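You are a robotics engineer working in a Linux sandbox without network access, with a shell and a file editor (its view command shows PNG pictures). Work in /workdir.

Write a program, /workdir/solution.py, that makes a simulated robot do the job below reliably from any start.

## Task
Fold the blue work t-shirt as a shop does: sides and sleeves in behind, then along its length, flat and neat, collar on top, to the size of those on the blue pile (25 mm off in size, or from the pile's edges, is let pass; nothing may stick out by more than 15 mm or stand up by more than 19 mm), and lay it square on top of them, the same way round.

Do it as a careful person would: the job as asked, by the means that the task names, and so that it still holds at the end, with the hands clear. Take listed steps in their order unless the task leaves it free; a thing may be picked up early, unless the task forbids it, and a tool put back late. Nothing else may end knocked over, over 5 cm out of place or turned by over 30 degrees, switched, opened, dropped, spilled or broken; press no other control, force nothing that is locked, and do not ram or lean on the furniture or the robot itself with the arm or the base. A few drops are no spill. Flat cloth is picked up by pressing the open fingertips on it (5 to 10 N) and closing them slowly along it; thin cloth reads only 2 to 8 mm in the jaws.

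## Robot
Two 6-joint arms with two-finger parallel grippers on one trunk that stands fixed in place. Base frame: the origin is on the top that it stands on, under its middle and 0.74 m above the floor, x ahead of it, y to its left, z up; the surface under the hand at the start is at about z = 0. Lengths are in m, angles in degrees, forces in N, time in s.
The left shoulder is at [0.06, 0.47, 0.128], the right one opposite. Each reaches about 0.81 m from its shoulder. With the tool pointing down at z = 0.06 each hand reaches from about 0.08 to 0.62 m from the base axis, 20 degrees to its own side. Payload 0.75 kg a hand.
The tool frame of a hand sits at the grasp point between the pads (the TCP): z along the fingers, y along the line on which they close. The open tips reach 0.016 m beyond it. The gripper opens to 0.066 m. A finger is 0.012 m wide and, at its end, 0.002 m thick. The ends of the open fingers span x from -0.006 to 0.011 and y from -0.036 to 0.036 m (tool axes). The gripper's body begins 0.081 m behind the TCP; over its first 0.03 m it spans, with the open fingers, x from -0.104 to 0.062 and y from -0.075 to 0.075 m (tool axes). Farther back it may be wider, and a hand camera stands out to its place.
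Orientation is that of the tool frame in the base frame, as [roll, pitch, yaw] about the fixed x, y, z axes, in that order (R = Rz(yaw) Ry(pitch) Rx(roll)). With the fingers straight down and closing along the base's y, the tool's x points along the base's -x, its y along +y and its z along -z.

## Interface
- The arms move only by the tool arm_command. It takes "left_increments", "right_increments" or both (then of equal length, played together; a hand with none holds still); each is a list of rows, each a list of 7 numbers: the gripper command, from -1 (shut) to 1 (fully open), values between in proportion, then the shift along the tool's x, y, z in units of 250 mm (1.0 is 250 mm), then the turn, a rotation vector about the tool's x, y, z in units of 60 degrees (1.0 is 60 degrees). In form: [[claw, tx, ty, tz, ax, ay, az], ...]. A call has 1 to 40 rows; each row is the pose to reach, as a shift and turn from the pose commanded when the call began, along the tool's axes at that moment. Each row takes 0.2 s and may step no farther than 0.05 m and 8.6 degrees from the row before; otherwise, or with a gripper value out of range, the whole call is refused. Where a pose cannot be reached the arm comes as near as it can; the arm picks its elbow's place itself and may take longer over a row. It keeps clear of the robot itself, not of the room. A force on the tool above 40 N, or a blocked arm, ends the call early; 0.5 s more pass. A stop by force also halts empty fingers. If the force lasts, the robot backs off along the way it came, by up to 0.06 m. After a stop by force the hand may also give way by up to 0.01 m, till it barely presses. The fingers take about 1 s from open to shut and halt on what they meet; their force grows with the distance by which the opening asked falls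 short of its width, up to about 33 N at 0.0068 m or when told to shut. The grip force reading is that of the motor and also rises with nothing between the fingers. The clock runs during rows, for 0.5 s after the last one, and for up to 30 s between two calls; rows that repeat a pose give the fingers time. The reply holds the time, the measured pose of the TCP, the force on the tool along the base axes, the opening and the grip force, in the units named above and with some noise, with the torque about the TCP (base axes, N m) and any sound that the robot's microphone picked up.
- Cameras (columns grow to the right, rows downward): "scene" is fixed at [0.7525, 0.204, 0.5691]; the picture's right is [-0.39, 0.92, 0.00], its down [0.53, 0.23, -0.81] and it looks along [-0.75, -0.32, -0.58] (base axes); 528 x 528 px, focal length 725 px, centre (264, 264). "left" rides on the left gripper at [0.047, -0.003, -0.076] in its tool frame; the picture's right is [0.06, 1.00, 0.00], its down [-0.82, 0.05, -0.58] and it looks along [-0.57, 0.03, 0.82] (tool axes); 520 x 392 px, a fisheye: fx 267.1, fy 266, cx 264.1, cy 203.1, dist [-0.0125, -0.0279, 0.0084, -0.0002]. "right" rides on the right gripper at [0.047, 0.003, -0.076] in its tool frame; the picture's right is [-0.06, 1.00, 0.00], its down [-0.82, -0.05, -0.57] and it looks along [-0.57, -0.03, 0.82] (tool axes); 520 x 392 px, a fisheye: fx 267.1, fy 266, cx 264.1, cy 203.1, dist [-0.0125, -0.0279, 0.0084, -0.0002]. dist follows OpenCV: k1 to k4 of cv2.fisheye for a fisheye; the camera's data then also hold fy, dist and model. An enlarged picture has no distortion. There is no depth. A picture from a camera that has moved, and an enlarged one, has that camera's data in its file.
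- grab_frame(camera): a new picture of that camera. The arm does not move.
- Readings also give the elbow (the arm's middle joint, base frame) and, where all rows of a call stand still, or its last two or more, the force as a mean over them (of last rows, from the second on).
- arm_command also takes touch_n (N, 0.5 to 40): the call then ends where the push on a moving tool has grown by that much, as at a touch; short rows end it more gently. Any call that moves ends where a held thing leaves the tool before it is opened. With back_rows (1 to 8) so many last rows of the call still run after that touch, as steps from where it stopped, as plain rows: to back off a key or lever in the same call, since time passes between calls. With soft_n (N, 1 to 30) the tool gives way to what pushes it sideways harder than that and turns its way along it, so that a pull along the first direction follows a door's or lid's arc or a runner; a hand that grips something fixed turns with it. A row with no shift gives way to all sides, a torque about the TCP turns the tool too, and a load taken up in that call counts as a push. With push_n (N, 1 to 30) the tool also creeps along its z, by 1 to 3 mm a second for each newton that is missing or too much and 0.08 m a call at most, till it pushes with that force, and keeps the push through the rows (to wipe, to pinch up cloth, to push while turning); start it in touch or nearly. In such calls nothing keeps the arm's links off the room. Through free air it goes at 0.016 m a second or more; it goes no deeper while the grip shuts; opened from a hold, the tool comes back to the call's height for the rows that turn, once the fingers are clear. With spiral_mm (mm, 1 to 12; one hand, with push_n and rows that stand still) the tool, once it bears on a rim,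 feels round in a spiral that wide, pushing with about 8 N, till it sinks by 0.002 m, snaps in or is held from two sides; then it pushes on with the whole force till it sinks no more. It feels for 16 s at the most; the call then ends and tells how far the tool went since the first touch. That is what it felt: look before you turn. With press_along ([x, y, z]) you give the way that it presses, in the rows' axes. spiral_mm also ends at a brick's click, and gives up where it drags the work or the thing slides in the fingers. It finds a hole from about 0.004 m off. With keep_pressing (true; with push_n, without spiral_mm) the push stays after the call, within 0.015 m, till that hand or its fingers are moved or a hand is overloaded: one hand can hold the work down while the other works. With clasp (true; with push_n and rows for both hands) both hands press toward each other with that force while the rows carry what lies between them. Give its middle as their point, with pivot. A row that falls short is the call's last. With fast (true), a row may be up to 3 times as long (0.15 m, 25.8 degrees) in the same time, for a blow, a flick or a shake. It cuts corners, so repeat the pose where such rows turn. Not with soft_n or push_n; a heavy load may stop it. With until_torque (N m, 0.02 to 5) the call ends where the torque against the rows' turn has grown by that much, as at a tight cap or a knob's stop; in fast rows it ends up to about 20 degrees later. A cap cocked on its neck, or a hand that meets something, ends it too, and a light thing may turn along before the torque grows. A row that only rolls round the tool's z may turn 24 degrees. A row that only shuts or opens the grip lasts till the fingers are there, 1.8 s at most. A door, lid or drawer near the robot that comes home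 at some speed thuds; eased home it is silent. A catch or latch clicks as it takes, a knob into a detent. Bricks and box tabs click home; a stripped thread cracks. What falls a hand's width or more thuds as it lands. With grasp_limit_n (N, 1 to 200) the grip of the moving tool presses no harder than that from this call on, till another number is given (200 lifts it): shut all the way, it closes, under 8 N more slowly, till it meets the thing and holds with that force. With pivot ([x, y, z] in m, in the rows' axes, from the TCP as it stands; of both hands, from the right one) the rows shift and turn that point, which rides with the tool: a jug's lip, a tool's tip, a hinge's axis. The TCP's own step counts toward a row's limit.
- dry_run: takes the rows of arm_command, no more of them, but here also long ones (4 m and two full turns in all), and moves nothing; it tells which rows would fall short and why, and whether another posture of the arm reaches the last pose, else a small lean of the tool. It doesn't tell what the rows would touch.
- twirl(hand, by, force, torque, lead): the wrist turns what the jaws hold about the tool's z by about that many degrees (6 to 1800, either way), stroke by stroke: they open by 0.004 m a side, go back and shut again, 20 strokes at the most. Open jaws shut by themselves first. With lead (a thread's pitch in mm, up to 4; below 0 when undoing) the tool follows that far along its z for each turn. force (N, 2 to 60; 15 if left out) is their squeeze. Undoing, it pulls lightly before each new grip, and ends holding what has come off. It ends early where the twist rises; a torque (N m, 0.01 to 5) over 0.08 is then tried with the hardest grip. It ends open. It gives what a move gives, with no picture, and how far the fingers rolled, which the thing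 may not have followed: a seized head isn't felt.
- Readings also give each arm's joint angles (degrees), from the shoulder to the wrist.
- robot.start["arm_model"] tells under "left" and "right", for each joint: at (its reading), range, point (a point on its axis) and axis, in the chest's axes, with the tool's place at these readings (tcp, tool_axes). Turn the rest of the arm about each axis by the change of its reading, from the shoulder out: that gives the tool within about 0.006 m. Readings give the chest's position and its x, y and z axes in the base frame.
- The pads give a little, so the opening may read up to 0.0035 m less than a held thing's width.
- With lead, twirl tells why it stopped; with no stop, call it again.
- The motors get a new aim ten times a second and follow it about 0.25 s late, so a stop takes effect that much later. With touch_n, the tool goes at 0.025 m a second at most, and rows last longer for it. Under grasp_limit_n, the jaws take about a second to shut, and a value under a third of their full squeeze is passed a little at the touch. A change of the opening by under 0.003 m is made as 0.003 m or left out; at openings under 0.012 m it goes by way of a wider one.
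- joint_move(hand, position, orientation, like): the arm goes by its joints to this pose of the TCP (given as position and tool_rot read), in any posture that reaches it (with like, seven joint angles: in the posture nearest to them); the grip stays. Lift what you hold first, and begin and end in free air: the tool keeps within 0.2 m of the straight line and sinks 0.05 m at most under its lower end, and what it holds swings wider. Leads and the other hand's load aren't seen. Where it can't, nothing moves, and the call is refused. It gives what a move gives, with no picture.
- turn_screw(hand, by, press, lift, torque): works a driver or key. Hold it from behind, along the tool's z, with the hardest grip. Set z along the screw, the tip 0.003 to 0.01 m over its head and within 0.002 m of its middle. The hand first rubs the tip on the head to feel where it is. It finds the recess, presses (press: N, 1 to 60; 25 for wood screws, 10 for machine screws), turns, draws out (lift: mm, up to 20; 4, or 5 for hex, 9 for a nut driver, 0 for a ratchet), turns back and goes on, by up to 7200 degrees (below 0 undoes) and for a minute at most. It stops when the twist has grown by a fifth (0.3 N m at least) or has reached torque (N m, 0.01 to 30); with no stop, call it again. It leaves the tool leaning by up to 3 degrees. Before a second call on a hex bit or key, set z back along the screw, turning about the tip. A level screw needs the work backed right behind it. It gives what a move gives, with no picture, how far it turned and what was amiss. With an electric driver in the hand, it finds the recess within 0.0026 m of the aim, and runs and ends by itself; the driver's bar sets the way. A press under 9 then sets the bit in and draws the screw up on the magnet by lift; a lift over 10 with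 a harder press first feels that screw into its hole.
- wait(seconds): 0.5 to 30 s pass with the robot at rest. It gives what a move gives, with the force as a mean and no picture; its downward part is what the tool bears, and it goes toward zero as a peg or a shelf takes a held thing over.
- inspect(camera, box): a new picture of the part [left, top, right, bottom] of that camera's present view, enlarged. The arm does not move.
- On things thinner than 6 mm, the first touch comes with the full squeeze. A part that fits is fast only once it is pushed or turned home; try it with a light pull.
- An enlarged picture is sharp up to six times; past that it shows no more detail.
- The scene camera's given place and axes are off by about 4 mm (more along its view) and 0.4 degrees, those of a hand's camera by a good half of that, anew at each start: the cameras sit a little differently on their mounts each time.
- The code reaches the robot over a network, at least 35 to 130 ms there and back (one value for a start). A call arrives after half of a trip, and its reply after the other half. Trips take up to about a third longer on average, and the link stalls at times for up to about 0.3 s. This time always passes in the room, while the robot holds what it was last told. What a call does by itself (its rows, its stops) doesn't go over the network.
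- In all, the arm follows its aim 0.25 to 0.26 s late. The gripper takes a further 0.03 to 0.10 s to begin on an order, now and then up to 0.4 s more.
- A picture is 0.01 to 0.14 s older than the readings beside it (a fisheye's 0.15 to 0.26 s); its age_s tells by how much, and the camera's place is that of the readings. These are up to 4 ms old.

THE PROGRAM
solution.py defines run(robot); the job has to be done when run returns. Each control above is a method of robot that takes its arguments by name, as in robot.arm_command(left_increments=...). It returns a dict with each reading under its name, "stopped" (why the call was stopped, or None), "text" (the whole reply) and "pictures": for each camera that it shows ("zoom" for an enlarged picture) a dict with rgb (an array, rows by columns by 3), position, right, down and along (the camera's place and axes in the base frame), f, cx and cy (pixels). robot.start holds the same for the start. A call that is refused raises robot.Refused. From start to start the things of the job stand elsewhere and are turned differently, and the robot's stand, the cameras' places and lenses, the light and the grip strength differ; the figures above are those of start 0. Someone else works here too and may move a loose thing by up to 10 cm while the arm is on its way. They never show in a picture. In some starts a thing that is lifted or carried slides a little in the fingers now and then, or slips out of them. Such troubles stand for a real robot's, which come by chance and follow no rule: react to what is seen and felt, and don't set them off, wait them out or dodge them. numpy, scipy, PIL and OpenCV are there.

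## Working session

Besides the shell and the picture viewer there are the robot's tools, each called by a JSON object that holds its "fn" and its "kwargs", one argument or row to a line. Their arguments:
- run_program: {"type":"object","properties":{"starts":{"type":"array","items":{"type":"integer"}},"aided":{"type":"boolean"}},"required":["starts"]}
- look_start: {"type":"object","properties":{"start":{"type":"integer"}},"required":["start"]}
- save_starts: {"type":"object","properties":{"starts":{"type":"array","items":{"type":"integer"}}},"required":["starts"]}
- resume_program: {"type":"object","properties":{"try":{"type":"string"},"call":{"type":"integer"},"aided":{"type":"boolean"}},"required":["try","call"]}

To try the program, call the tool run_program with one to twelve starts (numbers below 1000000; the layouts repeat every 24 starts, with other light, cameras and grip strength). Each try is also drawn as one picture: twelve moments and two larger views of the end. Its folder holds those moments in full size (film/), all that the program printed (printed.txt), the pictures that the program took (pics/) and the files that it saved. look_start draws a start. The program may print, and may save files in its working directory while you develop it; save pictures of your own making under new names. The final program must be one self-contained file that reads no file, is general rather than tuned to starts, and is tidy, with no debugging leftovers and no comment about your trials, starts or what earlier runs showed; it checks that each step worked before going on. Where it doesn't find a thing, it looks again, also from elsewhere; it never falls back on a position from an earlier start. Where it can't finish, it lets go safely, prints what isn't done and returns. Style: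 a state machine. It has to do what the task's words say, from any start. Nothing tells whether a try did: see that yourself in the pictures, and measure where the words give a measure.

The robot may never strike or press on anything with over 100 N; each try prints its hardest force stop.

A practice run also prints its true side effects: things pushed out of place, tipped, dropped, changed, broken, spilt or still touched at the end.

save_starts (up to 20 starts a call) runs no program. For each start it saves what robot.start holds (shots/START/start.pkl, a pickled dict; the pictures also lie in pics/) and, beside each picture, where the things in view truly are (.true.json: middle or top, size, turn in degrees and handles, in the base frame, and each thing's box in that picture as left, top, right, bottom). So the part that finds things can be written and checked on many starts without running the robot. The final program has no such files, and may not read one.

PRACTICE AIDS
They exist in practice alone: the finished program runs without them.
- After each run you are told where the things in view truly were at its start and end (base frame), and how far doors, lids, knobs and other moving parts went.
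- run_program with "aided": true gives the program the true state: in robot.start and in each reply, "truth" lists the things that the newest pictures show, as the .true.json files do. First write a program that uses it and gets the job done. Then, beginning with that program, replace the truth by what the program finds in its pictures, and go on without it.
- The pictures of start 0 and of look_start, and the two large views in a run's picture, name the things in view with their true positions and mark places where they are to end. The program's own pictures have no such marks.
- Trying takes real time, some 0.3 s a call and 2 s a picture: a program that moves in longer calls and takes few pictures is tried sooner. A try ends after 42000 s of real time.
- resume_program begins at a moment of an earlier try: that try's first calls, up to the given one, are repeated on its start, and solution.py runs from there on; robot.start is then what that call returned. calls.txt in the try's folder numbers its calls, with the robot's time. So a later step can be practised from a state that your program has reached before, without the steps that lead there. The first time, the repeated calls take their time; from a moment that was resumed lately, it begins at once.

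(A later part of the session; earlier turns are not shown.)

```bash
cd /workdir && cat dev/motion.py dev/core.py
```

```text
from find import *


# ------------------------------------------------------------------ motion

def claw_for(opening):
    return float(np.clip(opening / 0.033 - 1, -1, 1))


class Push:
    """One push on a long side that takes a flat box toward a goal: the place on it and where the box ends."""

    GYRATION, BALANCE, LONGEST = 0.03, -0.011, 0.3

    def __init__(self, box, goal, keep_from, share):
        self.box = box
        error = box.own(goal.centre)
        self.inward = inward = np.array([0.0, 1.0 if error[1] > 0 else -1.0])
        tangent = np.array([-inward[1], 0.0])
        slant = np.clip(wrap(heading(error) - heading(inward)), -25, 25)
        way = direction(heading(inward) + slant)
        length = np.clip(error @ way, 0.025, self.LONGEST * share)
        depth, room = box.width / 2, (box.length / 2 - 0.055) * min(1, 2 * share)
        offsets = np.linspace(-room, room, 41)
        contacts = offsets[:, None] * tangent - (depth + 0.008) * inward + [self.BALANCE, 0]
        arms = -(offsets + depth * np.tan(np.radians(slant))) * np.cos(np.radians(slant))
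        turns = np.degrees(arms * length / self.GYRATION)
        cramped = np.linalg.norm(box.centre + contacts @ box.axes().T - keep_from, axis=1) < 0.23
        best = (np.abs(turns - wrap(goal.heading - box.heading)) + 100 * cramped).argmin()
        self.contact = contacts[best]
        self.end = box.moved(box.point(*(way * length)), box.heading + turns[best])

    def path(self, clear=0.0):
        """Places and headings of the finger tips, from just outside the box on."""
        return [(at(box.point(*(self.contact - before * self.inward)), z), box.heading + heading(self.inward))
                for box, before, z in ((self.box, clear, 0.012), (self.box, 0, 0.013), (self.end, 0, 0.017))]


class Hands:
    """Moves the hands through true poses, and takes their pictures."""

    STEP, TURN = 0.048, 8.4
    PARKED = np.array([0.32, 0.42, 0.3])

    def __init__(self, robot):
        self.robot, self.reading = robot, robot.start
        self.arm = {hand: Arm(hand, robot.start) for hand in HANDS}
        self.aim = {hand: self._read(hand) for hand in HANDS}
        for hand, (place, axes) in self.aim.items():
            if np.abs(axes - tool(0)).max() < 0.025:  # a hand that is told to point down sags a little
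                self.aim[hand] = place, tool(0)
        self.claw = {hand: claw_for(self.opening(hand)) for hand in HANDS}

    def _read(self, hand):
        turn = Rotation.from_euler("xyz", self.reading[hand + "_tool_rot"], degrees=True)
        return np.array(self.reading[hand + "_position"]), turn.as_matrix()

    def pose(self, hand):
        arm = self.arm[hand]
        return arm.corrected(arm.joints(self.reading), *self._read(hand))

    def tip(self, hand):
        place, axes = self.pose(hand)
        return place + tip_offset(axes)

    def lag(self, hand):
        """How far the tool rests from its command."""
        return self._read(hand)[0] - self.aim[hand][0]

    def opening(self, hand):
        return self.reading[hand + "_gripper_width"]

    def look(self, hand):
        reply = self.robot.grab_frame(camera=hand)
        return View(self.arm[hand], reply["pictures"][hand], self.reading)

    def move(self, *stops, step=STEP, rest=0, openings=None):
        """Each stop maps hands to (place of the tips, axes). Returns why it ended early, or None."""
        for hand, opening in (openings or {}).items():
            self.claw[hand] = claw_for(opening)
        hands = [hand for hand in HANDS if any(hand in stop for stop in stops)]
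        here, rows = {hand: self.aim[hand] for hand in hands}, []
        for stop in stops:
            there = dict(here)
            for hand, (tip, axes) in stop.items():
                there[hand] = self.arm[hand].motor_pose(tip - tip_offset(axes), axes)
            rows += self._between(here, there, step)
            here = there
        return self._play(rows + [here] * rest)

    def grip(self, openings):
        for hand, opening in openings.items():
            self.claw[hand] = claw_for(opening)
        return self._play([{hand: self.aim[hand] for hand in openings}])

    def holds(self, hand):
        return self.claw[hand] < -0.95 and self.opening(hand) > 0.0012

    def free(self):
        return [hand for hand in HANDS if not self.holds(hand)]

    def parked(self, hand):
        return self.PARKED * [1, -self.arm[hand].sign, 1], tool(0)

    def park(self, *hands):
        self.move({hand: self.parked(hand) for hand in hands})

    def make_way(self, hand, places):
        """Parks the other hand if it is free and near any of the places."""
        other = LEFT if hand == RIGHT else RIGHT
        apart = min(self.arm[hand].sign * (self.tip(other)[1] - place[1]) for place in places)
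        if apart < 0.3 and not self.holds(other):
            self.park(other)

    def rise(self, *hands, by=0.12):
        self.move({hand: self.arm[hand].reaching(self.tip(hand) + [0, 0, by], heading(self.pose(hand)[1][:, 1]) - 90)
                   for hand in hands})

    def let_go(self):
        holding = [hand for hand in HANDS if self.holds(hand)]
        if holding:
            self.grip(dict.fromkeys(holding, OPEN))
        self.rise(*HANDS)

    def hover(self, spots, floor, opening, come_in=0.11):
        """Brings the tips over their spots, each (xy, axes); returns how far they rest from there."""
        self.move(*({hand: self.arm[hand].leaning_out(at(xy, floor + height), axes)
                     for hand, (xy, axes) in spots.items()} for height in (come_in, 0.07)),
                  {hand: (at(xy, floor + 0.025), axes) for hand, (xy, axes) in spots.items()},
                  openings=dict.fromkeys(spots, opening))
        return {hand: self.tip(hand) - at(xy, floor + 0.025) for hand, (xy, _) in spots.items()}

    def give(self, hand, xy, force):
        """How far below a surface the tips must be sent to press on it with a force."""
        return force * max(self.arm[hand].radius(xy) ** 2 / 350, 0.0003) - 0.002

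    def pinch(self, grips, floor=0.0, opening=0.045, force=8, least=0.0012):
        """Presses the open tips on the cloth and shuts them, harder where they catch less than `least`.

        Lets go again unless all hands hold enough.
        """
        off = self.hover(grips, floor, opening)
        note(self, "hover")
        thin = list(grips)
        for more in (0, 4, 7):
            if more:
                self.grip(dict.fromkeys(thin, opening))
            self.move({hand: (at(xy, floor - self.give(hand, xy, force + more)) - off[hand], axes)
                       for hand, (xy, axes) in grips.items() if hand in thin}, step=0.02)
            self.grip(dict.fromkeys(thin, 0))
            thin = [hand for hand in grips if self.opening(hand) < least]
            if not thin:
                return True
            if not all(self.holds(hand) for hand in thin):
                break
        self.grip(dict.fromkeys(grips, opening))
        self.rise(*grips, by=0.2)
        return False

    def carry(self, *stops, **how):
        stopped = self.move(*stops, **how)
        if stopped or not all(self.holds(hand) for hand in stops[0]):
            raise Failed(f"the shirt was lost from a hand ({stopped})")

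    def slide(self, hand, start, end):
        """Presses on cloth and slides it over the table."""
        axes = self.arm[hand].reaching(at(max(start, end, key=self.arm[hand].radius), 0), spare=26)[1]
        off = self.hover({hand: (start, axes)}, 0.006, 0.04)[hand]
        self.move(*({hand: (at(xy, 0.006 - self.give(hand, xy, 5)) - off, axes)} for xy in (start, end)), step=0.02)
        self.move({hand: (at(end, 0.07), axes)})
        self.rise(hand, by=0.18)

    def push(self, box, goal, clear, escort=lambda box: {}):
        """Pushes a box low on its side with open finger tips; `escort` moves the other hand along with it."""
        for share in (1.0, 0.8, 0.6, 0.4, 0.25):
            push = Push(box, goal, self.arm[LEFT].shoulder[:2], share)
            near_wall = push.inward[1] < 0 and push.path(clear)[0][0][1] > self.arm[LEFT].shoulder[1] - 0.05
            ways = {hand: [self.arm[hand].reaching(tip, yaw, yaw, 0 if near_wall else 22)
                           for tip, yaw in push.path(clear)] for hand in self.free()}
            room = {hand: min(self.arm[hand].room(tip + [0, 0, up] - tip_offset(axes), axes)
                              for tip, axes in way for up in (0, 0.04)) for hand, way in ways.items()}
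            hand = max(room, key=room.get)
            if room[hand] > 12 and (share < 0.5 or abs(push.end.heading - goal.heading) < 4):
                break
        way = ways[hand]
        self.make_way(hand, [tip for tip, _ in way])
        off = self.hover({hand: (way[0][0][:2], way[0][1])}, way[0][0][2], OPEN, 0.14)[hand]
        note(self, "hover")
        stopped = self.move(*({hand: (tip - off, axes), **escort(where)}
                              for (tip, axes), where in zip(way, (box, box, push.end))), step=0.018, rest=1)
        tip, axes = self.tip(hand), self.pose(hand)[1]
        back = tip[:2] - clear * direction(push.path()[-1][1])
        self.move(*({hand: self.arm[hand].leaning_out(at(back, z), axes)} for z in (0.02, 0.09, 0.16)))
        return box.moved(box.centre + (tip - way[1][0])[:2], box.heading) if stopped else push.end

    def pat(self, stops, floor, force=9):
        """Presses the tips down at one set of spots, each (xy, axes), after another."""
        off = self.hover(stops[0], floor + 0.02, 0.024)
        self.move(*({hand: (at(xy, floor + (0.04 if lifted else -self.give(hand, xy, force))) - off[hand], axes)
                     for hand, (xy, axes) in spots.items()} for spots in stops for lifted in (1, 0, 0, 1)))

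    def _between(self, here, there, step):
        """Rows along straight lines; a wide swing of a joint goes by way of its middle."""
        joints = {hand: (self.arm[hand].inverse(*here[hand]), self.arm[hand].inverse(*there[hand])) for hand in here}
        if any(np.abs(a - b).max() > 130 or np.trace(here[hand][1].T @ there[hand][1]) < -0.3
               for hand, (a, b) in joints.items()):
            half = {hand: ((here[hand][0] + there[hand][0]) / 2, self.arm[hand].forward((a + b) / 2)[1])
                    for hand, (a, b) in joints.items()}
            return self._straight(here, half, step) + self._straight(half, there, step)
        return self._straight(here, there, step)

    def _straight(self, here, there, step):
        shift = {hand: there[hand][0] - here[hand][0] for hand in here}
        turn = {hand: Rotation.from_matrix(here[hand][1].T @ there[hand][1]).as_rotvec() for hand in here}
        count = int(max(max(norm(shift[hand]) / step, np.degrees(norm(turn[hand])) / self.TURN) for hand in here)) + 1
        return [{hand: (here[hand][0] + shift[hand] * part,
                        here[hand][1] @ Rotation.from_rotvec(turn[hand] * part).as_matrix()) for hand in here}
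                for part in np.arange(1, count + 1) / count]

    def _play(self, rows):
        for first in range(0, len(rows), 40):
            batch, increments = rows[first:first + 40], {}
            for hand in batch[0]:
                place, axes = self.aim[hand]
                increments[hand + "_increments"] = [
                    [self.claw[hand], *(axes.T @ (row[hand][0] - place) / 0.25).tolist(),
                     *(Rotation.from_matrix(axes.T @ row[hand][1]).as_rotvec(degrees=True) / 60).tolist()]
                    for row in batch]
            self.reading = self.robot.arm_command(**increments)
            stopped = self.reading["stopped"]
            self.aim.update({hand: self._read(hand) for hand in batch[0]} if stopped else batch[-1])
            if stopped:
                return stopped
        return None
import cv2
import numpy as np
from scipy.ndimage import gaussian_filter1d, maximum_filter1d
from scipy.optimize import least_squares
from scipy.spatial.transform import Rotation

LEFT, RIGHT = "left", "right"
HANDS = (LEFT, RIGHT)
BLUE = 0.14
OPEN = 0.066

# The work t-shirt, lying flat.
NECK_WIDTH, HEM_WIDTH = 0.158, 0.415
NECK_TO_CORNER, SHOULDER_TO_CORNER, SHOULDER_TO_HEM = 0.69, 0.605, 0.66
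PILE_HEIGHT = 0.039
ON_TABLE, ON_PILE, ON_SHIRT = 0.004, 0.028, 0.052


# ---------------------------------------------------------------- geometry

def rot_y(degrees):
    c, s = np.cos(np.radians(degrees)), np.sin(np.radians(degrees))
    return np.array([[c, 0, s], [0, 1, 0], [-s, 0, c]])


def rot_z(degrees):
    c, s = np.cos(np.radians(degrees)), np.sin(np.radians(degrees))
    return np.array([[c, -s, 0], [s, c, 0], [0, 0, 1]])


def heading(vector):
    return np.degrees(np.arctan2(vector[1], vector[0]))


def direction(degrees):
    return np.array([np.cos(np.radians(degrees)), np.sin(np.radians(degrees))])


def wrap(degrees):
    return (degrees + 180) % 360 - 180


def norm(vector):
    return float(np.linalg.norm(vector))


def unit(vector):
    return np.asarray(vector, float) / norm(vector)


def at(xy, z):
    return np.array([xy[0], xy[1], z], float)


def lean(tilt, toward):
    """The turn that makes downward fingers point a little toward a heading."""
    return rot_z(toward) @ rot_y(-tilt) @ rot_z(-toward)


def tool(yaw, tilt=0.0, toward=0.0):
    """Fingers down, camera facing `yaw`, then leaned."""
    return lean(tilt, toward) @ rot_z(yaw) @ np.diag([-1.0, 1.0, -1.0])


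def tip_offset(axes):
    """From the TCP to the point between the finger tips that touches a level surface first."""
    corners = np.array([[-0.005, 0, 0.016], [0.006, 0, 0.016]]) @ axes.T
    weights = np.exp(-(corners[:, 2] - corners[:, 2].min()) / 0.001)
    return weights @ corners / weights.sum()


class Arm:
    """Kinematics of one arm, with the errors of its joint readings and camera mount."""

    UPPER, FORE, HAND = np.hypot(0.3, 0.06), 0.3, 0.2
    CRANK = np.degrees(np.arctan2(0.06, 0.3))
    LOWEST = np.array([-175, -60, CRANK + 10, -175, 12, -175])
    HIGHEST = np.array([175, 70, 178, 175, 126, 175])

    def __init__(self, name, start):
        self.name = name
        self.sign = 1 if name == RIGHT else -1
        self.shoulder = np.add(start["chest position"], start["arm_model"][name]["point"][1])
        self.offsets = np.zeros(6)
        self.mount = np.zeros(6)

    def joints(self, reading):
        return np.array(reading[self.name + "_joint angles"])[[0, 1, 3, 4, 5, 6]]

    def forward(self, q):
        base = rot_z(self.sign * q[0])
        fore = base @ rot_y(q[1] + q[2])
        axes = fore @ rot_z(self.sign * q[3]) @ rot_y(q[4]) @ rot_z(self.sign * q[5])
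        elbow = self.shoulder + (base @ rot_y(q[1] + self.CRANK))[:, 2] * self.UPPER
        return elbow + fore[:, 2] * self.FORE + axes[:, 2] * self.HAND, axes

    def inverse(self, place, axes):
        """Joint angles for a pose; the arm is stretched toward one that is out of reach."""
        wrist = place - axes[:, 2] * self.HAND - self.shoulder
        cosine = (wrist @ wrist - self.UPPER ** 2 - self.FORE ** 2) / (2 * self.UPPER * self.FORE)
        bend = np.arccos(np.clip(cosine, -1, 1))
        pitch = np.degrees(np.arctan2(norm(wrist[:2]), wrist[2])
                           - np.arctan2(self.FORE * np.sin(bend), self.UPPER + self.FORE * np.cos(bend)))
        rest = (rot_z(heading(wrist)) @ rot_y(pitch + np.degrees(bend))).T @ axes
        return np.array([self.sign * heading(wrist), pitch - self.CRANK, np.degrees(bend) + self.CRANK,
                         self.sign * heading(rest[:, 2]), np.degrees(np.arccos(np.clip(rest[2, 2], -1, 1))),
                         self.sign * heading([-rest[2, 0], rest[2, 1]])])

    def room(self, place, axes):
        """Degrees left to the nearest joint limit; below zero the pose is out of reach."""
        q = self.inverse(place, axes) - self.offsets
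        beyond = norm(place - axes[:, 2] * self.HAND - self.shoulder) - self.UPPER - self.FORE
        return min((q - self.LOWEST).min(), (self.HIGHEST - q).min()) - 1000 * max(beyond, 0)

    def motor_pose(self, place, axes):
        """The pose that the motors read when the tool truly has the given one."""
        return self.forward(self.inverse(place, axes) - self.offsets)

    def corrected(self, q, place, axes):
        """The true pose of something that rides on the tool and is read at the given pose."""
        read_place, read_axes = self.forward(q)
        true_place, true_axes = self.forward(q + self.offsets)
        turn = true_axes @ read_axes.T
        return true_place + turn @ (place - read_place), turn @ axes

    def radius(self, xy):
        return norm(np.asarray(xy)[:2] - self.shoulder[:2])

    def azimuth(self, xy):
        return heading(np.asarray(xy)[:2] - self.shoulder[:2])

    def first_in_reach(self, tip, options, spare):
        """The tips' place and the first of the tool's axes that get there with room to spare in the joints."""
        tip = np.array(tip, float)
        return tip, max(options, key=lambda axes: min(self.room(tip - tip_offset(axes), axes), spare))

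    def leaning_out(self, tip, axes):
        """The tips' place and the given tool, leaned outward as far as it takes to get there."""
        return self.first_in_reach(tip, [lean(tilt, self.azimuth(tip)) @ axes for tilt in range(0, 61, 2)], 6)

    def reaching(self, tip, yaw=None, toward=None, least=0, spare=20):
        """The tips' place and the most upright tool that gets there."""
        outward = self.azimuth(tip)
        most = int(np.interp(tip[2], (0.0, 0.15), (48, 90)))
        return self.first_in_reach(tip, [
            tool(outward if yaw is None else yaw, tilt, outward if toward is None else toward)
            for tilt in range(least, most + 1, 2)], spare)


# ------------------------------------------------------------------ vision

class Grid:
    """A raster over the table: rows run along x, columns along y."""

    def __init__(self, x_range, y_range, cell):
        self.origin, self.cell = np.array([x_range[0], y_range[0]]), cell
        self.xy = np.stack(np.meshgrid(np.arange(*x_range, cell), np.arange(*y_range, cell), indexing="ij"), -1)

    def to_world(self, pixels):
        return self.origin + np.asarray(pixels, float)[..., ::-1] * self.cell

    def sample(self, image, xy):
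        index = np.rint((np.asarray(xy) - self.origin) / self.cell).astype(int)
        index = np.clip(index, 0, np.array(image.shape[:2]) - 1)
        return image[index[..., 0], index[..., 1]]


def disc(radius):
    return cv2.getStructuringElement(cv2.MORPH_ELLIPSE, (2 * radius + 1, 2 * radius + 1))


def grow(mask, radius):
    return cv2.dilate(mask.astype(np.uint8), disc(radius)) > 0


def shrink(mask, radius):
    return cv2.erode(mask.astype(np.uint8), disc(radius)) > 0


class View:
    """A picture of a hand camera, placed by the calibrated arm."""

    FIELD = 262

    def __init__(self, arm, picture, reading):
        self.arm, self.q = arm, arm.joints(reading)
        self.rgb = np.asarray(picture["rgb"])
        self.read_place = np.array(picture["position"], float)
        self.read_axes = np.array([picture["right"], picture["down"], picture["along"]], float).T
        self.focal = np.array([picture["f"], picture["fy"]])
        self.centre = np.array([picture["cx"], picture["cy"]]) - 0.5
        self.dist = np.array(picture["dist"])
        self.clear = self._clear_of_fingers(reading[arm.name + "_gripper_width"])

    def _clear_of_fingers(self, opening):
        rows, columns = np.mgrid[:self.rgb.shape[0], :self.rgb.shape[1]]
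        u, v = columns - self.centre[0], rows - self.centre[1]
        side = np.abs(u - (0.06 * v + 2) * self.arm.sign * 0.5)
        tip = 1250 * opening
        fingers = (side > tip - 16 + 0.15 * (v + 55)) & (v > -66 + 0.3 * np.clip(side - tip, 0, 130))
        return (np.hypot(u, v) < self.FIELD) & ~fingers

    def pose(self):
        mount = self.arm.mount
        return self.arm.corrected(self.q, self.read_place + self.read_axes @ mount[3:],
                                  self.read_axes @ Rotation.from_rotvec(mount[:3]).as_matrix())

    def _spread(self, angle):
        return np.polyval(np.r_[self.dist[::-1], 1], angle ** 2)

    def project(self, xy, z):
        place, axes = self.pose()
        seen = (xy - place[:2]) @ axes[:2] + (z - place[2]) * axes[2]
        across = np.hypot(seen[..., 0], seen[..., 1]) + 1e-9
        angle = np.minimum(np.arctan2(across, seen[..., 2]), 1.3)
        return self.centre + self.focal * seen[..., :2] * (angle * self._spread(angle) / across)[..., None]

    def rays(self, pixels):
        """Unit rays in the camera's own axes."""
        flat = (pixels - self.centre) / self.focal
        radius = angle = np.linalg.norm(flat, axis=-1) + 1e-9
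        for _ in range(8):
            angle = radius / self._spread(angle)
        return np.column_stack([flat * (np.sin(angle) / radius)[:, None], np.cos(angle)])

    def from_above(self, grid, z):
        """The picture laid onto the plane at height z, and where it is valid."""
        pixels = self.project(grid.xy, z).astype(np.float32)
        valid = cv2.remap(self.clear.astype(np.uint8), pixels, None, cv2.INTER_NEAREST) > 0
        return cv2.remap(self.rgb, pixels, None, cv2.INTER_LINEAR), valid


def blueness(rgb):
    rgb = rgb.astype(np.float32)
    return (rgb[..., 2] - rgb[..., 0]) / (rgb[..., 2] + rgb[..., 0] + 20)


class Chart:
    """What several views show on the plane at height z, each weighted by its sharpness there."""

    GRID = Grid((0.04, 0.68), (-0.88, 0.88), 0.002)

    def __init__(self, views, z, grid=GRID):
        self.grid = grid
        cloth, bare, dark = (np.zeros(grid.xy.shape[:2]) for _ in range(3))
        for view in views:
            rgb, valid = view.from_above(grid, z)
            place = view.pose()[0]
            height = place[2] - z
            weight = valid * height / (((grid.xy - place[:2]) ** 2).sum(-1) + height ** 2) ** 1.5
            blue = blueness(rgb) > BLUE
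            lit = rgb.max(-1) > 0.4 * np.percentile(view.rgb.max(-1)[view.clear], 85)
            cloth += weight * blue
            bare += weight * (lit & ~blue)
            dark += weight * ~(lit | blue)
        self.share = cloth / (cloth + bare + 1e-9)
        self.seen = cloth + bare > 0.5
        self.dark = dark > cloth + bare

    def cloth(self, agreement=0.7):
        return grow(shrink(shrink(grow(self.seen & (self.share > agreement), 3), 3), 2), 2)


class Calibration:
    """Finds the arms' joint errors from features that several views of the table share."""

    GRID = Grid((-0.08, 0.64), (-0.8, 0.8), 0.0015)
    PLANE = 0.015
    SPREAD = np.tile(np.r_[1.5, 0.5, 0.5, 3, 3, 3, [0.004] * 3, [0.002] * 3], 2)

    def __init__(self, arms, views):
        self.arms, self.views = arms, views

    def solve(self):
        """Sets the errors in the arms; returns the fewest good matches that an arm has."""
        errors = np.concatenate([np.r_[arm.offsets, arm.mount] for arm in self.arms]) / self.SPREAD
        for gate, scales in ((0.12, (0.02, 0.005, 0.002)), (0.02, (0.002, 0.001))):
            self._match(gate)
            if len(self.bare) < 20:
                return 0
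            for scale in scales:
                errors = least_squares(self._residuals, errors, args=(scale,), max_nfev=12).x
            self._apply(errors)
        good = np.abs(self._misses()[0]) < 0.002
        owner = np.array([view.arm.name for view in self.views])[self.pairs]
        return min(int((good & (owner == arm.name).any(1)).sum()) for arm in self.arms)

    def _apply(self, errors):
        for arm, own in zip(self.arms, (errors * self.SPREAD).reshape(2, 12)):
            arm.offsets, arm.mount = own[:6], own[6:]

    def _features(self, view):
        rgb, valid = view.from_above(self.GRID, self.PLANE)
        grey = np.log(cv2.cvtColor(rgb, cv2.COLOR_RGB2GRAY).astype(np.float32) + 12) * valid
        mean = cv2.blur(grey, (61, 61)) / (cv2.blur(valid.astype(np.float32), (61, 61)) + 1e-3)
        image = (128 + 127 * np.tanh(3 * (grey - mean) * valid)).astype(np.uint8)
        sift = cv2.SIFT_create(2500, contrastThreshold=0.006)
        found = {point.pt: point for point in sift.detect(image, shrink(valid, 6).astype(np.uint8))
                 if point.size > 3}
        for point in found.values():
            point.angle = 0
        points, descriptors = sift.compute(image, list(found.values()))
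        if not points:
            return None
        xy = self.GRID.to_world([point.pt for point in points])
        bare = self.GRID.sample(~grow(valid & (blueness(rgb) > 0.15), 16), xy)
        return xy, view.rays(view.project(xy, self.PLANE)), descriptors, bare

    def _match(self, gate):
        features = [self._features(view) for view in self.views]
        usable = [i for i, found in enumerate(features) if found is not None]
        pairs, rays, bare = [], [], []
        for i, j in ((i, j) for i in usable for j in usable if j < i):
            (xy_a, rays_a, text_a, bare_a), (xy_b, rays_b, text_b, bare_b) = features[i], features[j]
            cost = (text_a ** 2).sum(1)[:, None] + (text_b ** 2).sum(1) - 2 * text_a @ text_b.T
            cost[np.hypot(xy_a[:, :1] - xy_b[:, 0], xy_a[:, 1:] - xy_b[:, 1]) > gate] = 1e6
            a, b = np.arange(len(cost)), cost.argmin(1)
            best, mutual = cost[a, b], cost.argmin(0)[b] == a
            cost[a, b] = 1e6
            keep = mutual & (best < 0.64 * cost.min(1)) & (best < 230 ** 2)
            a, b = a[keep], b[keep]
            if gate > 0.05 and len(a) >= 10:
                keep = cv2.estimateAffine2D(xy_a[a] * 1000, xy_b[b] * 1000, ransacReprojThreshold=10)[1]
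                a, b = a[keep.ravel() > 0], b[keep.ravel() > 0]
            if len(a) >= 10:
                pairs += [(i, j)] * len(a)
                rays += zip(rays_a[a], rays_b[b])
                bare += list(bare_a[a] & bare_b[b])
        self.pairs, self.rays, self.bare = np.array(pairs), np.array(rays), np.array(bare)

    def _misses(self):
        """By what angle each pair of rays misses, and how far off the table's plane they meet."""
        places, axes = (np.array(part)[self.pairs] for part in zip(*(view.pose() for view in self.views)))
        rays = np.einsum("nkij,nkj->nki", axes, self.rays)
        lengths = -places[..., 2] / rays[..., 2]
        base = places[:, 1] - places[:, 0]
        normal = np.cross(base, rays[:, 0] + rays[:, 1])
        normal /= np.linalg.norm(normal, axis=1, keepdims=True) + 1e-9
        apart = (places + rays * lengths[..., None])[..., :2]
        along = np.cross(normal, [0, 0, 1])[:, :2]
        return (((rays[:, 0] - rays[:, 1]) * normal).sum(1),
                ((apart[:, 0] - apart[:, 1]) * along).sum(1) * (-rays[..., 2] / lengths).min(1) * self.bare)

    def _residuals(self, errors, scale):
        self._apply(errors)
        misses = np.concatenate(self._misses()) / scale
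        return np.r_[0.4 * np.sign(misses) * np.sqrt(np.log1p(misses ** 2)), errors]
```

```bash
cd /workdir && cat dev/find.py; cat dev/devtail.py dev/variants.py dev/ed.py
```

```text
from core import *


# ----------------------------------------------------------------- finding

class Failed(Exception):
    """A step did not work."""


class Outline:
    """A closed outline, counter-clockwise and with evenly spaced points."""

    SPACING = 0.002

    def __init__(self, grid, mask):
        self.grid, self.mask = grid, mask
        contour = max(cv2.findContours(mask.astype(np.uint8), cv2.RETR_EXTERNAL, cv2.CHAIN_APPROX_NONE)[0], key=len)
        points = gaussian_filter1d(grid.to_world(contour[:, 0]), 1.5, axis=0, mode="wrap")
        if cv2.contourArea(points.astype(np.float32), True) < 0:
            points = points[::-1]
        run = np.r_[0, np.cumsum(np.linalg.norm(np.diff(points, axis=0), axis=1))]
        self.points = np.column_stack([np.interp(np.arange(0, run[-1], self.SPACING), run, part) for part in points.T])
        self.cells = grid.xy[mask]

    def turning(self, reach):
        """By how many degrees the outline turns at each point; corners are above zero, notches below."""
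        steps = int(reach / self.SPACING)
        before = self.points - np.roll(self.points, steps, 0)
        return wrap(heading(np.roll(before, -steps, 0).T) - heading(before.T))

    def corners(self, least, reach=0.024):
        turning = self.turning(reach)
        peaks = turning == maximum_filter1d(turning, int(reach / self.SPACING) * 2 + 1, mode="wrap")
        return np.flatnonzero(peaks & (turning > least))

    def cloth_round(self, point, radius):
        return self.cells[np.linalg.norm(self.cells - point, axis=1) < radius]

    def inward(self, point, radius=0.04):
        return unit(self.cloth_round(point, radius).mean(0) - point)

    def bay(self):
        """The index of the deepest point of the largest hollow, and those of the ends of its mouth."""
        pixels = np.rint(self.points * 1e4).astype(np.int32)
        hull = np.sort(cv2.convexHull(pixels, returnPoints=False).ravel())
        best = 0, 0, 0, 0
        for first, last in zip(hull, np.r_[hull[1:], hull[0] + len(pixels)]):
            span = np.arange(first, last + 1) % len(pixels)
            inward = direction(heading(self.points[span[-1]] - self.points[first]) + 90)
            depth = (self.points[span] - self.points[first]) @ inward
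            best = max(best, (depth.max(), span[depth.argmax()], first, span[-1]))
        return best[1:]


def patches(mask, least_cells):
    """The connected parts of a mask without their holes, the largest first."""
    contours = cv2.findContours(mask.astype(np.uint8), cv2.RETR_EXTERNAL, cv2.CHAIN_APPROX_NONE)[0]
    return [cv2.drawContours(np.zeros(mask.shape, np.uint8), [contour], -1, 1, -1) > 0
            for contour in sorted(contours, key=cv2.contourArea, reverse=True)
            if cv2.contourArea(contour) >= least_cells]


class Box:
    """A rectangle on the table; its heading runs along its length, from the collar to the fold."""

    def __init__(self, centre, heading, length, width):
        self.centre, self.heading, self.length, self.width = np.array(centre, float), heading, length, width

    def axes(self):
        return rot_z(self.heading)[:2, :2]

    def point(self, along, left):
        return self.centre + self.axes() @ [along, left]

    def own(self, xy):
        return (xy - self.centre) @ self.axes()

    def gap(self, xy):
        """How far points lie outside; below zero they are inside."""
        return (np.abs(self.own(xy)) - [self.length / 2, self.width / 2]).max(-1)

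    def corners(self):
        return np.array([self.point(i * self.length / 2, j * self.width / 2) for i in (-1, 1) for j in (-1, 1)])

    def moved(self, centre, heading):
        return Box(centre, heading, self.length, self.width)


def reach_of_cloth(chart, mask, starts, way, span):
    """How far the cloth goes from each start in one direction; nan where its edge is not seen."""
    steps = np.arange(0, span, 0.001)
    rays = starts[:, None] + steps[:, None] * way
    first = chart.grid.sample(mask, rays).argmin(1)
    beyond = starts + (steps[first] + 0.004)[:, None] * way
    return np.where((first > 0) & chart.grid.sample(chart.seen, beyond), steps[first] - 0.0005, np.nan)


def edge_offsets(chart, mask, box, side, slack=0.035):
    """Along one side of a box, given as its outward normal: the places, and the cloth's edge from the centre."""
    normal, tangent = np.array(side), np.array([-side[1], side[0]])
    half = np.array([box.length, box.width]) / 2
    places = np.linspace(-0.75, 0.92 if side[1] else 0.75, 41 + 20 * abs(side[1])) * abs(half @ tangent)
    places = np.sort(places * (tangent[0] or 1))
    depth = abs(half @ normal) - slack
    starts = box.centre + (places[:, None] * tangent + depth * normal) @ box.axes().T
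    offsets = depth + reach_of_cloth(chart, mask, starts, box.axes() @ normal, 2 * slack)
    return places[~np.isnan(offsets)], offsets[~np.isnan(offsets)]


FOLD, COLLAR, LEFT_SIDE, RIGHT_SIDE = (1, 0), (-1, 0), (0, 1), (0, -1)


def fit_box(chart, mask, box, resize):
    """Settles a box on the edges of a folded shirt that are in view; None if they are too few."""
    for slack in (0.04, 0.025, 0.02):
        edges = {side: edge_offsets(chart, mask, box, side, slack) for side in (FOLD, LEFT_SIDE, RIGHT_SIDE)}
        edges = {side: edge for side, edge in edges.items() if len(edge[0]) >= (14 if resize or side == FOLD else 4)}
        if FOLD not in edges or len(edges) < (3 if resize else 2):
            return None
        slopes = [np.median((offsets[len(places) // 2:][:len(places) // 2] - offsets[:len(places) // 2])
                            / (places[len(places) // 2:][:len(places) // 2] - places[:len(places) // 2]))
                  for places, offsets in edges.values()]
        slope = np.average(slopes, weights=[np.ptp(places) ** 2 for places, _ in edges.values()])
        far = {side: np.median(offsets - slope * places) for side, (places, offsets) in edges.items()}
        length, width = box.length, box.width
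        if resize:
            collar = edge_offsets(chart, mask, box, COLLAR, 0.05)[1]
            if len(collar) < 14:
                return None
            length, width = far[FOLD] + np.percentile(collar, 92), far[LEFT_SIDE] + far[RIGHT_SIDE]
        left = np.mean([side[1] * (far[side] - width / 2) for side in far if side != FOLD])
        box = Box(box.point(far[FOLD] - length / 2, left), box.heading - np.degrees(slope), length, width)
    return box


def filled(mask):
    return np.any([np.zeros_like(mask)] + patches(mask, 500), axis=0)


def discover_pile(chart):
    """The pile is the broadest patch of cloth; of its two ends the collar's is the uneven one."""
    mask = filled(chart.cloth())
    depth = cv2.distanceTransform(mask.astype(np.uint8), cv2.DIST_L2, 5)
    if depth.max() * chart.grid.cell < 0.1:
        return None
    spine = patches(depth > 0.8 * depth.max(), 1)[0]
    corners = cv2.boxPoints(cv2.minAreaRect(chart.grid.xy[spine].astype(np.float32)))
    across, along = sorted((corners[1] - corners[0], corners[2] - corners[1]), key=norm)
    rim = 1.6 * depth.max() * chart.grid.cell
    box = Box(corners.mean(0), heading(along), norm(along) + rim, norm(across) + rim)
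    ends = [edge_offsets(chart, mask, box, side, 0.05) for side in (FOLD, COLLAR)]
    if min(len(places) for places, _ in ends) < 14:
        return None
    uneven = [np.std(offsets - np.polyval(np.polyfit(places, offsets, 1), places)) for places, offsets in ends]
    return fit_box(chart, mask, box.moved(box.centre, wrap(box.heading + 180 * (uneven[0] > uneven[1]))), True)


def track_box(chart, box, cover=None, shift=0.12, turn=24):
    """Finds a known folded shirt again near where it is expected, by the half with the fold."""
    mask = filled(chart.cloth())
    worth = np.where(mask, 1.0, np.where(chart.seen, -1.0, 0.0))
    if cover is not None:
        worth[cover.gap(chart.grid.xy) < 0.008] = 0
    ring = [(1, j) for j in np.linspace(-0.85, 0.85, 13)] + [(i, j) for i in np.linspace(0.2, 0.9, 5) for j in (-1, 1)]
    half = np.array([box.length, box.width]) / 2
    steps = np.arange(-shift, shift + 0.001, 0.008)
    shifts = np.stack(np.meshgrid(steps, steps), -1).reshape(-1, 1, 2)
    best = -np.inf, None
    for change in np.arange(-turn, turn + 1, 3):
        trial = box.moved(box.centre, box.heading + change)
        inner, outer = (chart.grid.sample(worth, box.centre + shifts + (ring * (half + rim)) @ trial.axes().T).mean(1)
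                        for rim in (-0.014, 0.014))
        score = 2 * inner - outer - 0.5 * np.linalg.norm(shifts[:, 0], axis=1) - 0.001 * abs(change)
        if score.max() > best[0]:
            best = score.max(), trial.moved(box.centre + shifts[score.argmax(), 0], trial.heading)
    return fit_box(chart, mask, best[1], False) if best[0] > 1.5 else None


def right_end_of_table(chart):
    """Going right from the middle, the y at which the light table top ends."""
    x, y = chart.grid.xy[:, 0, 0], chart.grid.xy[0, :, 1]
    ended = (chart.dark | ~chart.seen)[(x > 0.25) & (x < 0.55)].mean(0) > 0.6
    return y[ended & (y < -0.3)].max(initial=y[0])


def largest_cloth(chart, beside=None):
    """The outline of the largest patch of cloth, leaving out what lies within a box."""
    mask = chart.cloth() if beside is None else chart.cloth() & (beside.gap(chart.grid.xy) > 0.014)
    found = patches(grow(shrink(mask, 3), 3), 5000)
    return Outline(chart.grid, found[0]) if found else None


def ends_of_heap(heap):
    """The shoulder and the hem corner of one side of a shirt that was dropped in a curved heap.

    The shoulder is the tip of the narrow end. From there round the inside of the curve, the hem
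    corner is the first corner of the broad end.
    """
    deepest, *mouth = heap.bay()
    narrow = min(mouth, key=lambda end: len(heap.cloth_round(heap.points[end], 0.16)))
    way = 1 if narrow == mouth[0] else -1
    count, corners = len(heap.points), heap.corners(50)
    if not len(corners):
        return None
    shoulder = min(corners, key=lambda corner: norm(heap.points[corner] - heap.points[narrow]))
    hem = min(corners, key=lambda corner: way * (corner - deepest) % count)
    return (heap.points[shoulder], heap.points[hem]) if shoulder != hem else None


def nearest_corner(outline, point, within):
    corners = outline.points[outline.corners(45)]
    distances = np.linalg.norm(corners - point, axis=1)
    return corners[distances.argmin()] if (distances < within).any() else None


class FlatShirt:
    """A shirt that lies face up across the table, hem to the left, with its far half spread."""

    def __init__(self, outline):
        self.outline, points = outline, outline.points
        self.corner = int((points @ direction(45)).argmax())
        hem = self.walk(self.corner, 0.02, 0.2)
        self.down = direction(heading(hem[-1] - hem[0]) - 90)
        self.hem_bow = np.ptp(hem @ self.down)
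        side = np.roll(np.arange(len(points)), -self.corner - 1)[::-1]
        from_hem = (points[self.corner] - points) @ self.down
        far_half = np.abs((points - points[self.corner]) @ direction(heading(self.down) + 90)) < 0.3
        peaks = side[((from_hem == maximum_filter1d(from_hem, 31, mode="wrap")) & (outline.turning(0.02) > 20)
                      & (from_hem > from_hem[far_half].max() - 0.025))[side]]
        self.neck = int(peaks[0]) if len(peaks) else None

    def walk(self, start, first, last):
        """The outline's points between two distances from one of them, counter-clockwise."""
        steps = np.arange(round(first / Outline.SPACING), round(last / Outline.SPACING) + 1)
        return self.outline.points[(start + steps) % len(self.outline.points)]

    def is_spread(self):
        return (self.neck is not None and self.hem_bow < 0.025 and abs(heading(self.down) - 90) < 30
                and 0.88 < norm(np.subtract(*self.outline.points[[self.neck, self.corner]])) / NECK_TO_CORNER < 1.06)

    def fold_line(self, width):
        """Where the far side's fold meets the shoulder and the hem."""
        shoulder = self.walk(self.neck, 0, 1.1 * (width / 2 - NECK_WIDTH / 2))[-1]
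        return shoulder, self.walk(self.corner, 0, HEM_WIDTH / 2 - width / 2)[-1]


def find_strip(chart, pile):
    """A shirt that lies across the pile with its sides folded in, as a box that starts at the collar."""
    outline = largest_cloth(chart)
    if outline is None:
        return None
    top, bottom = outline.points[:, 1].min(), outline.points[:, 1].max()
    levels = np.arange(top + 0.07, bottom - 0.04, 0.005)
    levels = levels[np.abs(levels - pile.centre[1]) > np.ptp(pile.corners()[:, 1]) / 2 + 0.025]
    middle = np.column_stack([np.full(len(levels), np.median(outline.cells[:, 0])), levels])
    far, near = (reach_of_cloth(chart, outline.mask, middle, [way, 0], 0.25) for way in (1, -1))
    seen = ~np.isnan(far + near)
    upper = seen & (levels < pile.centre[1])
    if upper.sum() < 20:
        return None
    line = np.polyfit(levels[seen], (middle[:, 0] + (far - near) / 2)[seen], 1)
    down, origin = unit([line[0], 1]), np.array([np.polyval(line, top), top])
    along = (outline.points - origin) @ down
    return Box(origin + down * (along.min() + pile.length / 2), heading(down), pile.length,
               float(np.median((far + near)[upper]) * down[1]))
import sys; sys.path.insert(0,'/workdir/dev')
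from rec import *
def note(job,tag,*a):
    hands=getattr(job,'hands',job); r=hands.robot; real='fake' not in os.getcwd()
    if tag=='hover':
        if real:
            old=r.tag; r.tag='hover'
            for h in HANDS:
                if hands.tip(h)[2]<.1: hands.look(h)
            r.tag=old
        return
    r.tag=tag.replace('_','')
    log('##',tag,*[{k:np.round(v,3).tolist() for k,v in x.items()} if isinstance(x,dict) else np.round(x,3) for x in a])
    if tag in('up','rested','hang2','turn','hang3','laid','patted','end','fold_sides','fold_and_lay','spread','pick_up','push') and real:
        r.scene()
        if tag in('push','laid','end','spread','fold_and_lay','patted'): log('   slabs',*[(r.truth[k]['centre'],r.truth[k]['yaw']) for k in('top','low') if k in r.truth])
    if tag=='patted' and real:
        r.tag='sweep'; c=job.pile.centre
        for h,spots in((RIGHT,((-.1,-.09),(.03,-.1),(.15,-.09),(.13,0))),(LEFT,((-.1,.09),(.03,.1),(.15,.09),(0,0)))):
            hands.make_way(h,[c])
            for d in spots:
                hands.move({h:job.arm[h].reaching(at(c+d,.23),0,spare=8)},rest=1,openings={h:OPEN}); hands.look(h)
        r.tag='patted'
    pickle.dump(({k:v for k,v in vars(job).items() if k in('shoulder','corner','heap','flat') and type(v).__name__=='ndarray'},{k:vars(v) for k,v in vars(job).items() if type(v).__name__=='Box'},job.hands.aim,job.hands.claw,{h:(a.offsets,a.mount) for h,a in job.arm.items()},job.scout.y_range),open(f's{r.n:03d}_{tag}.pk','wb'))
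def run(robot):
    robot=Rec(robot); job=Job(robot); robot.hands=job.hands; exec(open('/workdir/dev/variants.py').read(),dict(globals(),job=job,n=START())); job.run()
V={482:(.055,0),483:(.055,20),491:(.055,35),506:(.075,0),507:(.075,20),515:(.075,35),484:(.055,0),489:(.055,20),490:(.055,35),492:(.075,0),481:(.075,20),487:(.075,35)}
job.INSET,job.TWIST=V.get(n,eval(os.environ.get('VAR','(.075,35)'))); log('variant',job.INSET,job.TWIST)
def sub(path,a,b):
    s=open(path).read(); assert s.count(a)==1,(path,a,s.count(a)); open(path,'w').write(s.replace(a,b))
def between(path,a,b,new):
    s=open(path).read(); assert s.count(a)==1,(path,a,s.count(a)); i=s.index(a); j=s.index(b,i) if b else len(s); open(path,'w').write(s[:i]+new+s[j:])
C='/workdir/dev/core.py'; F='/workdir/dev/find.py'; M='/workdir/dev/motion.py'; J='/workdir/dev/job.py'
```

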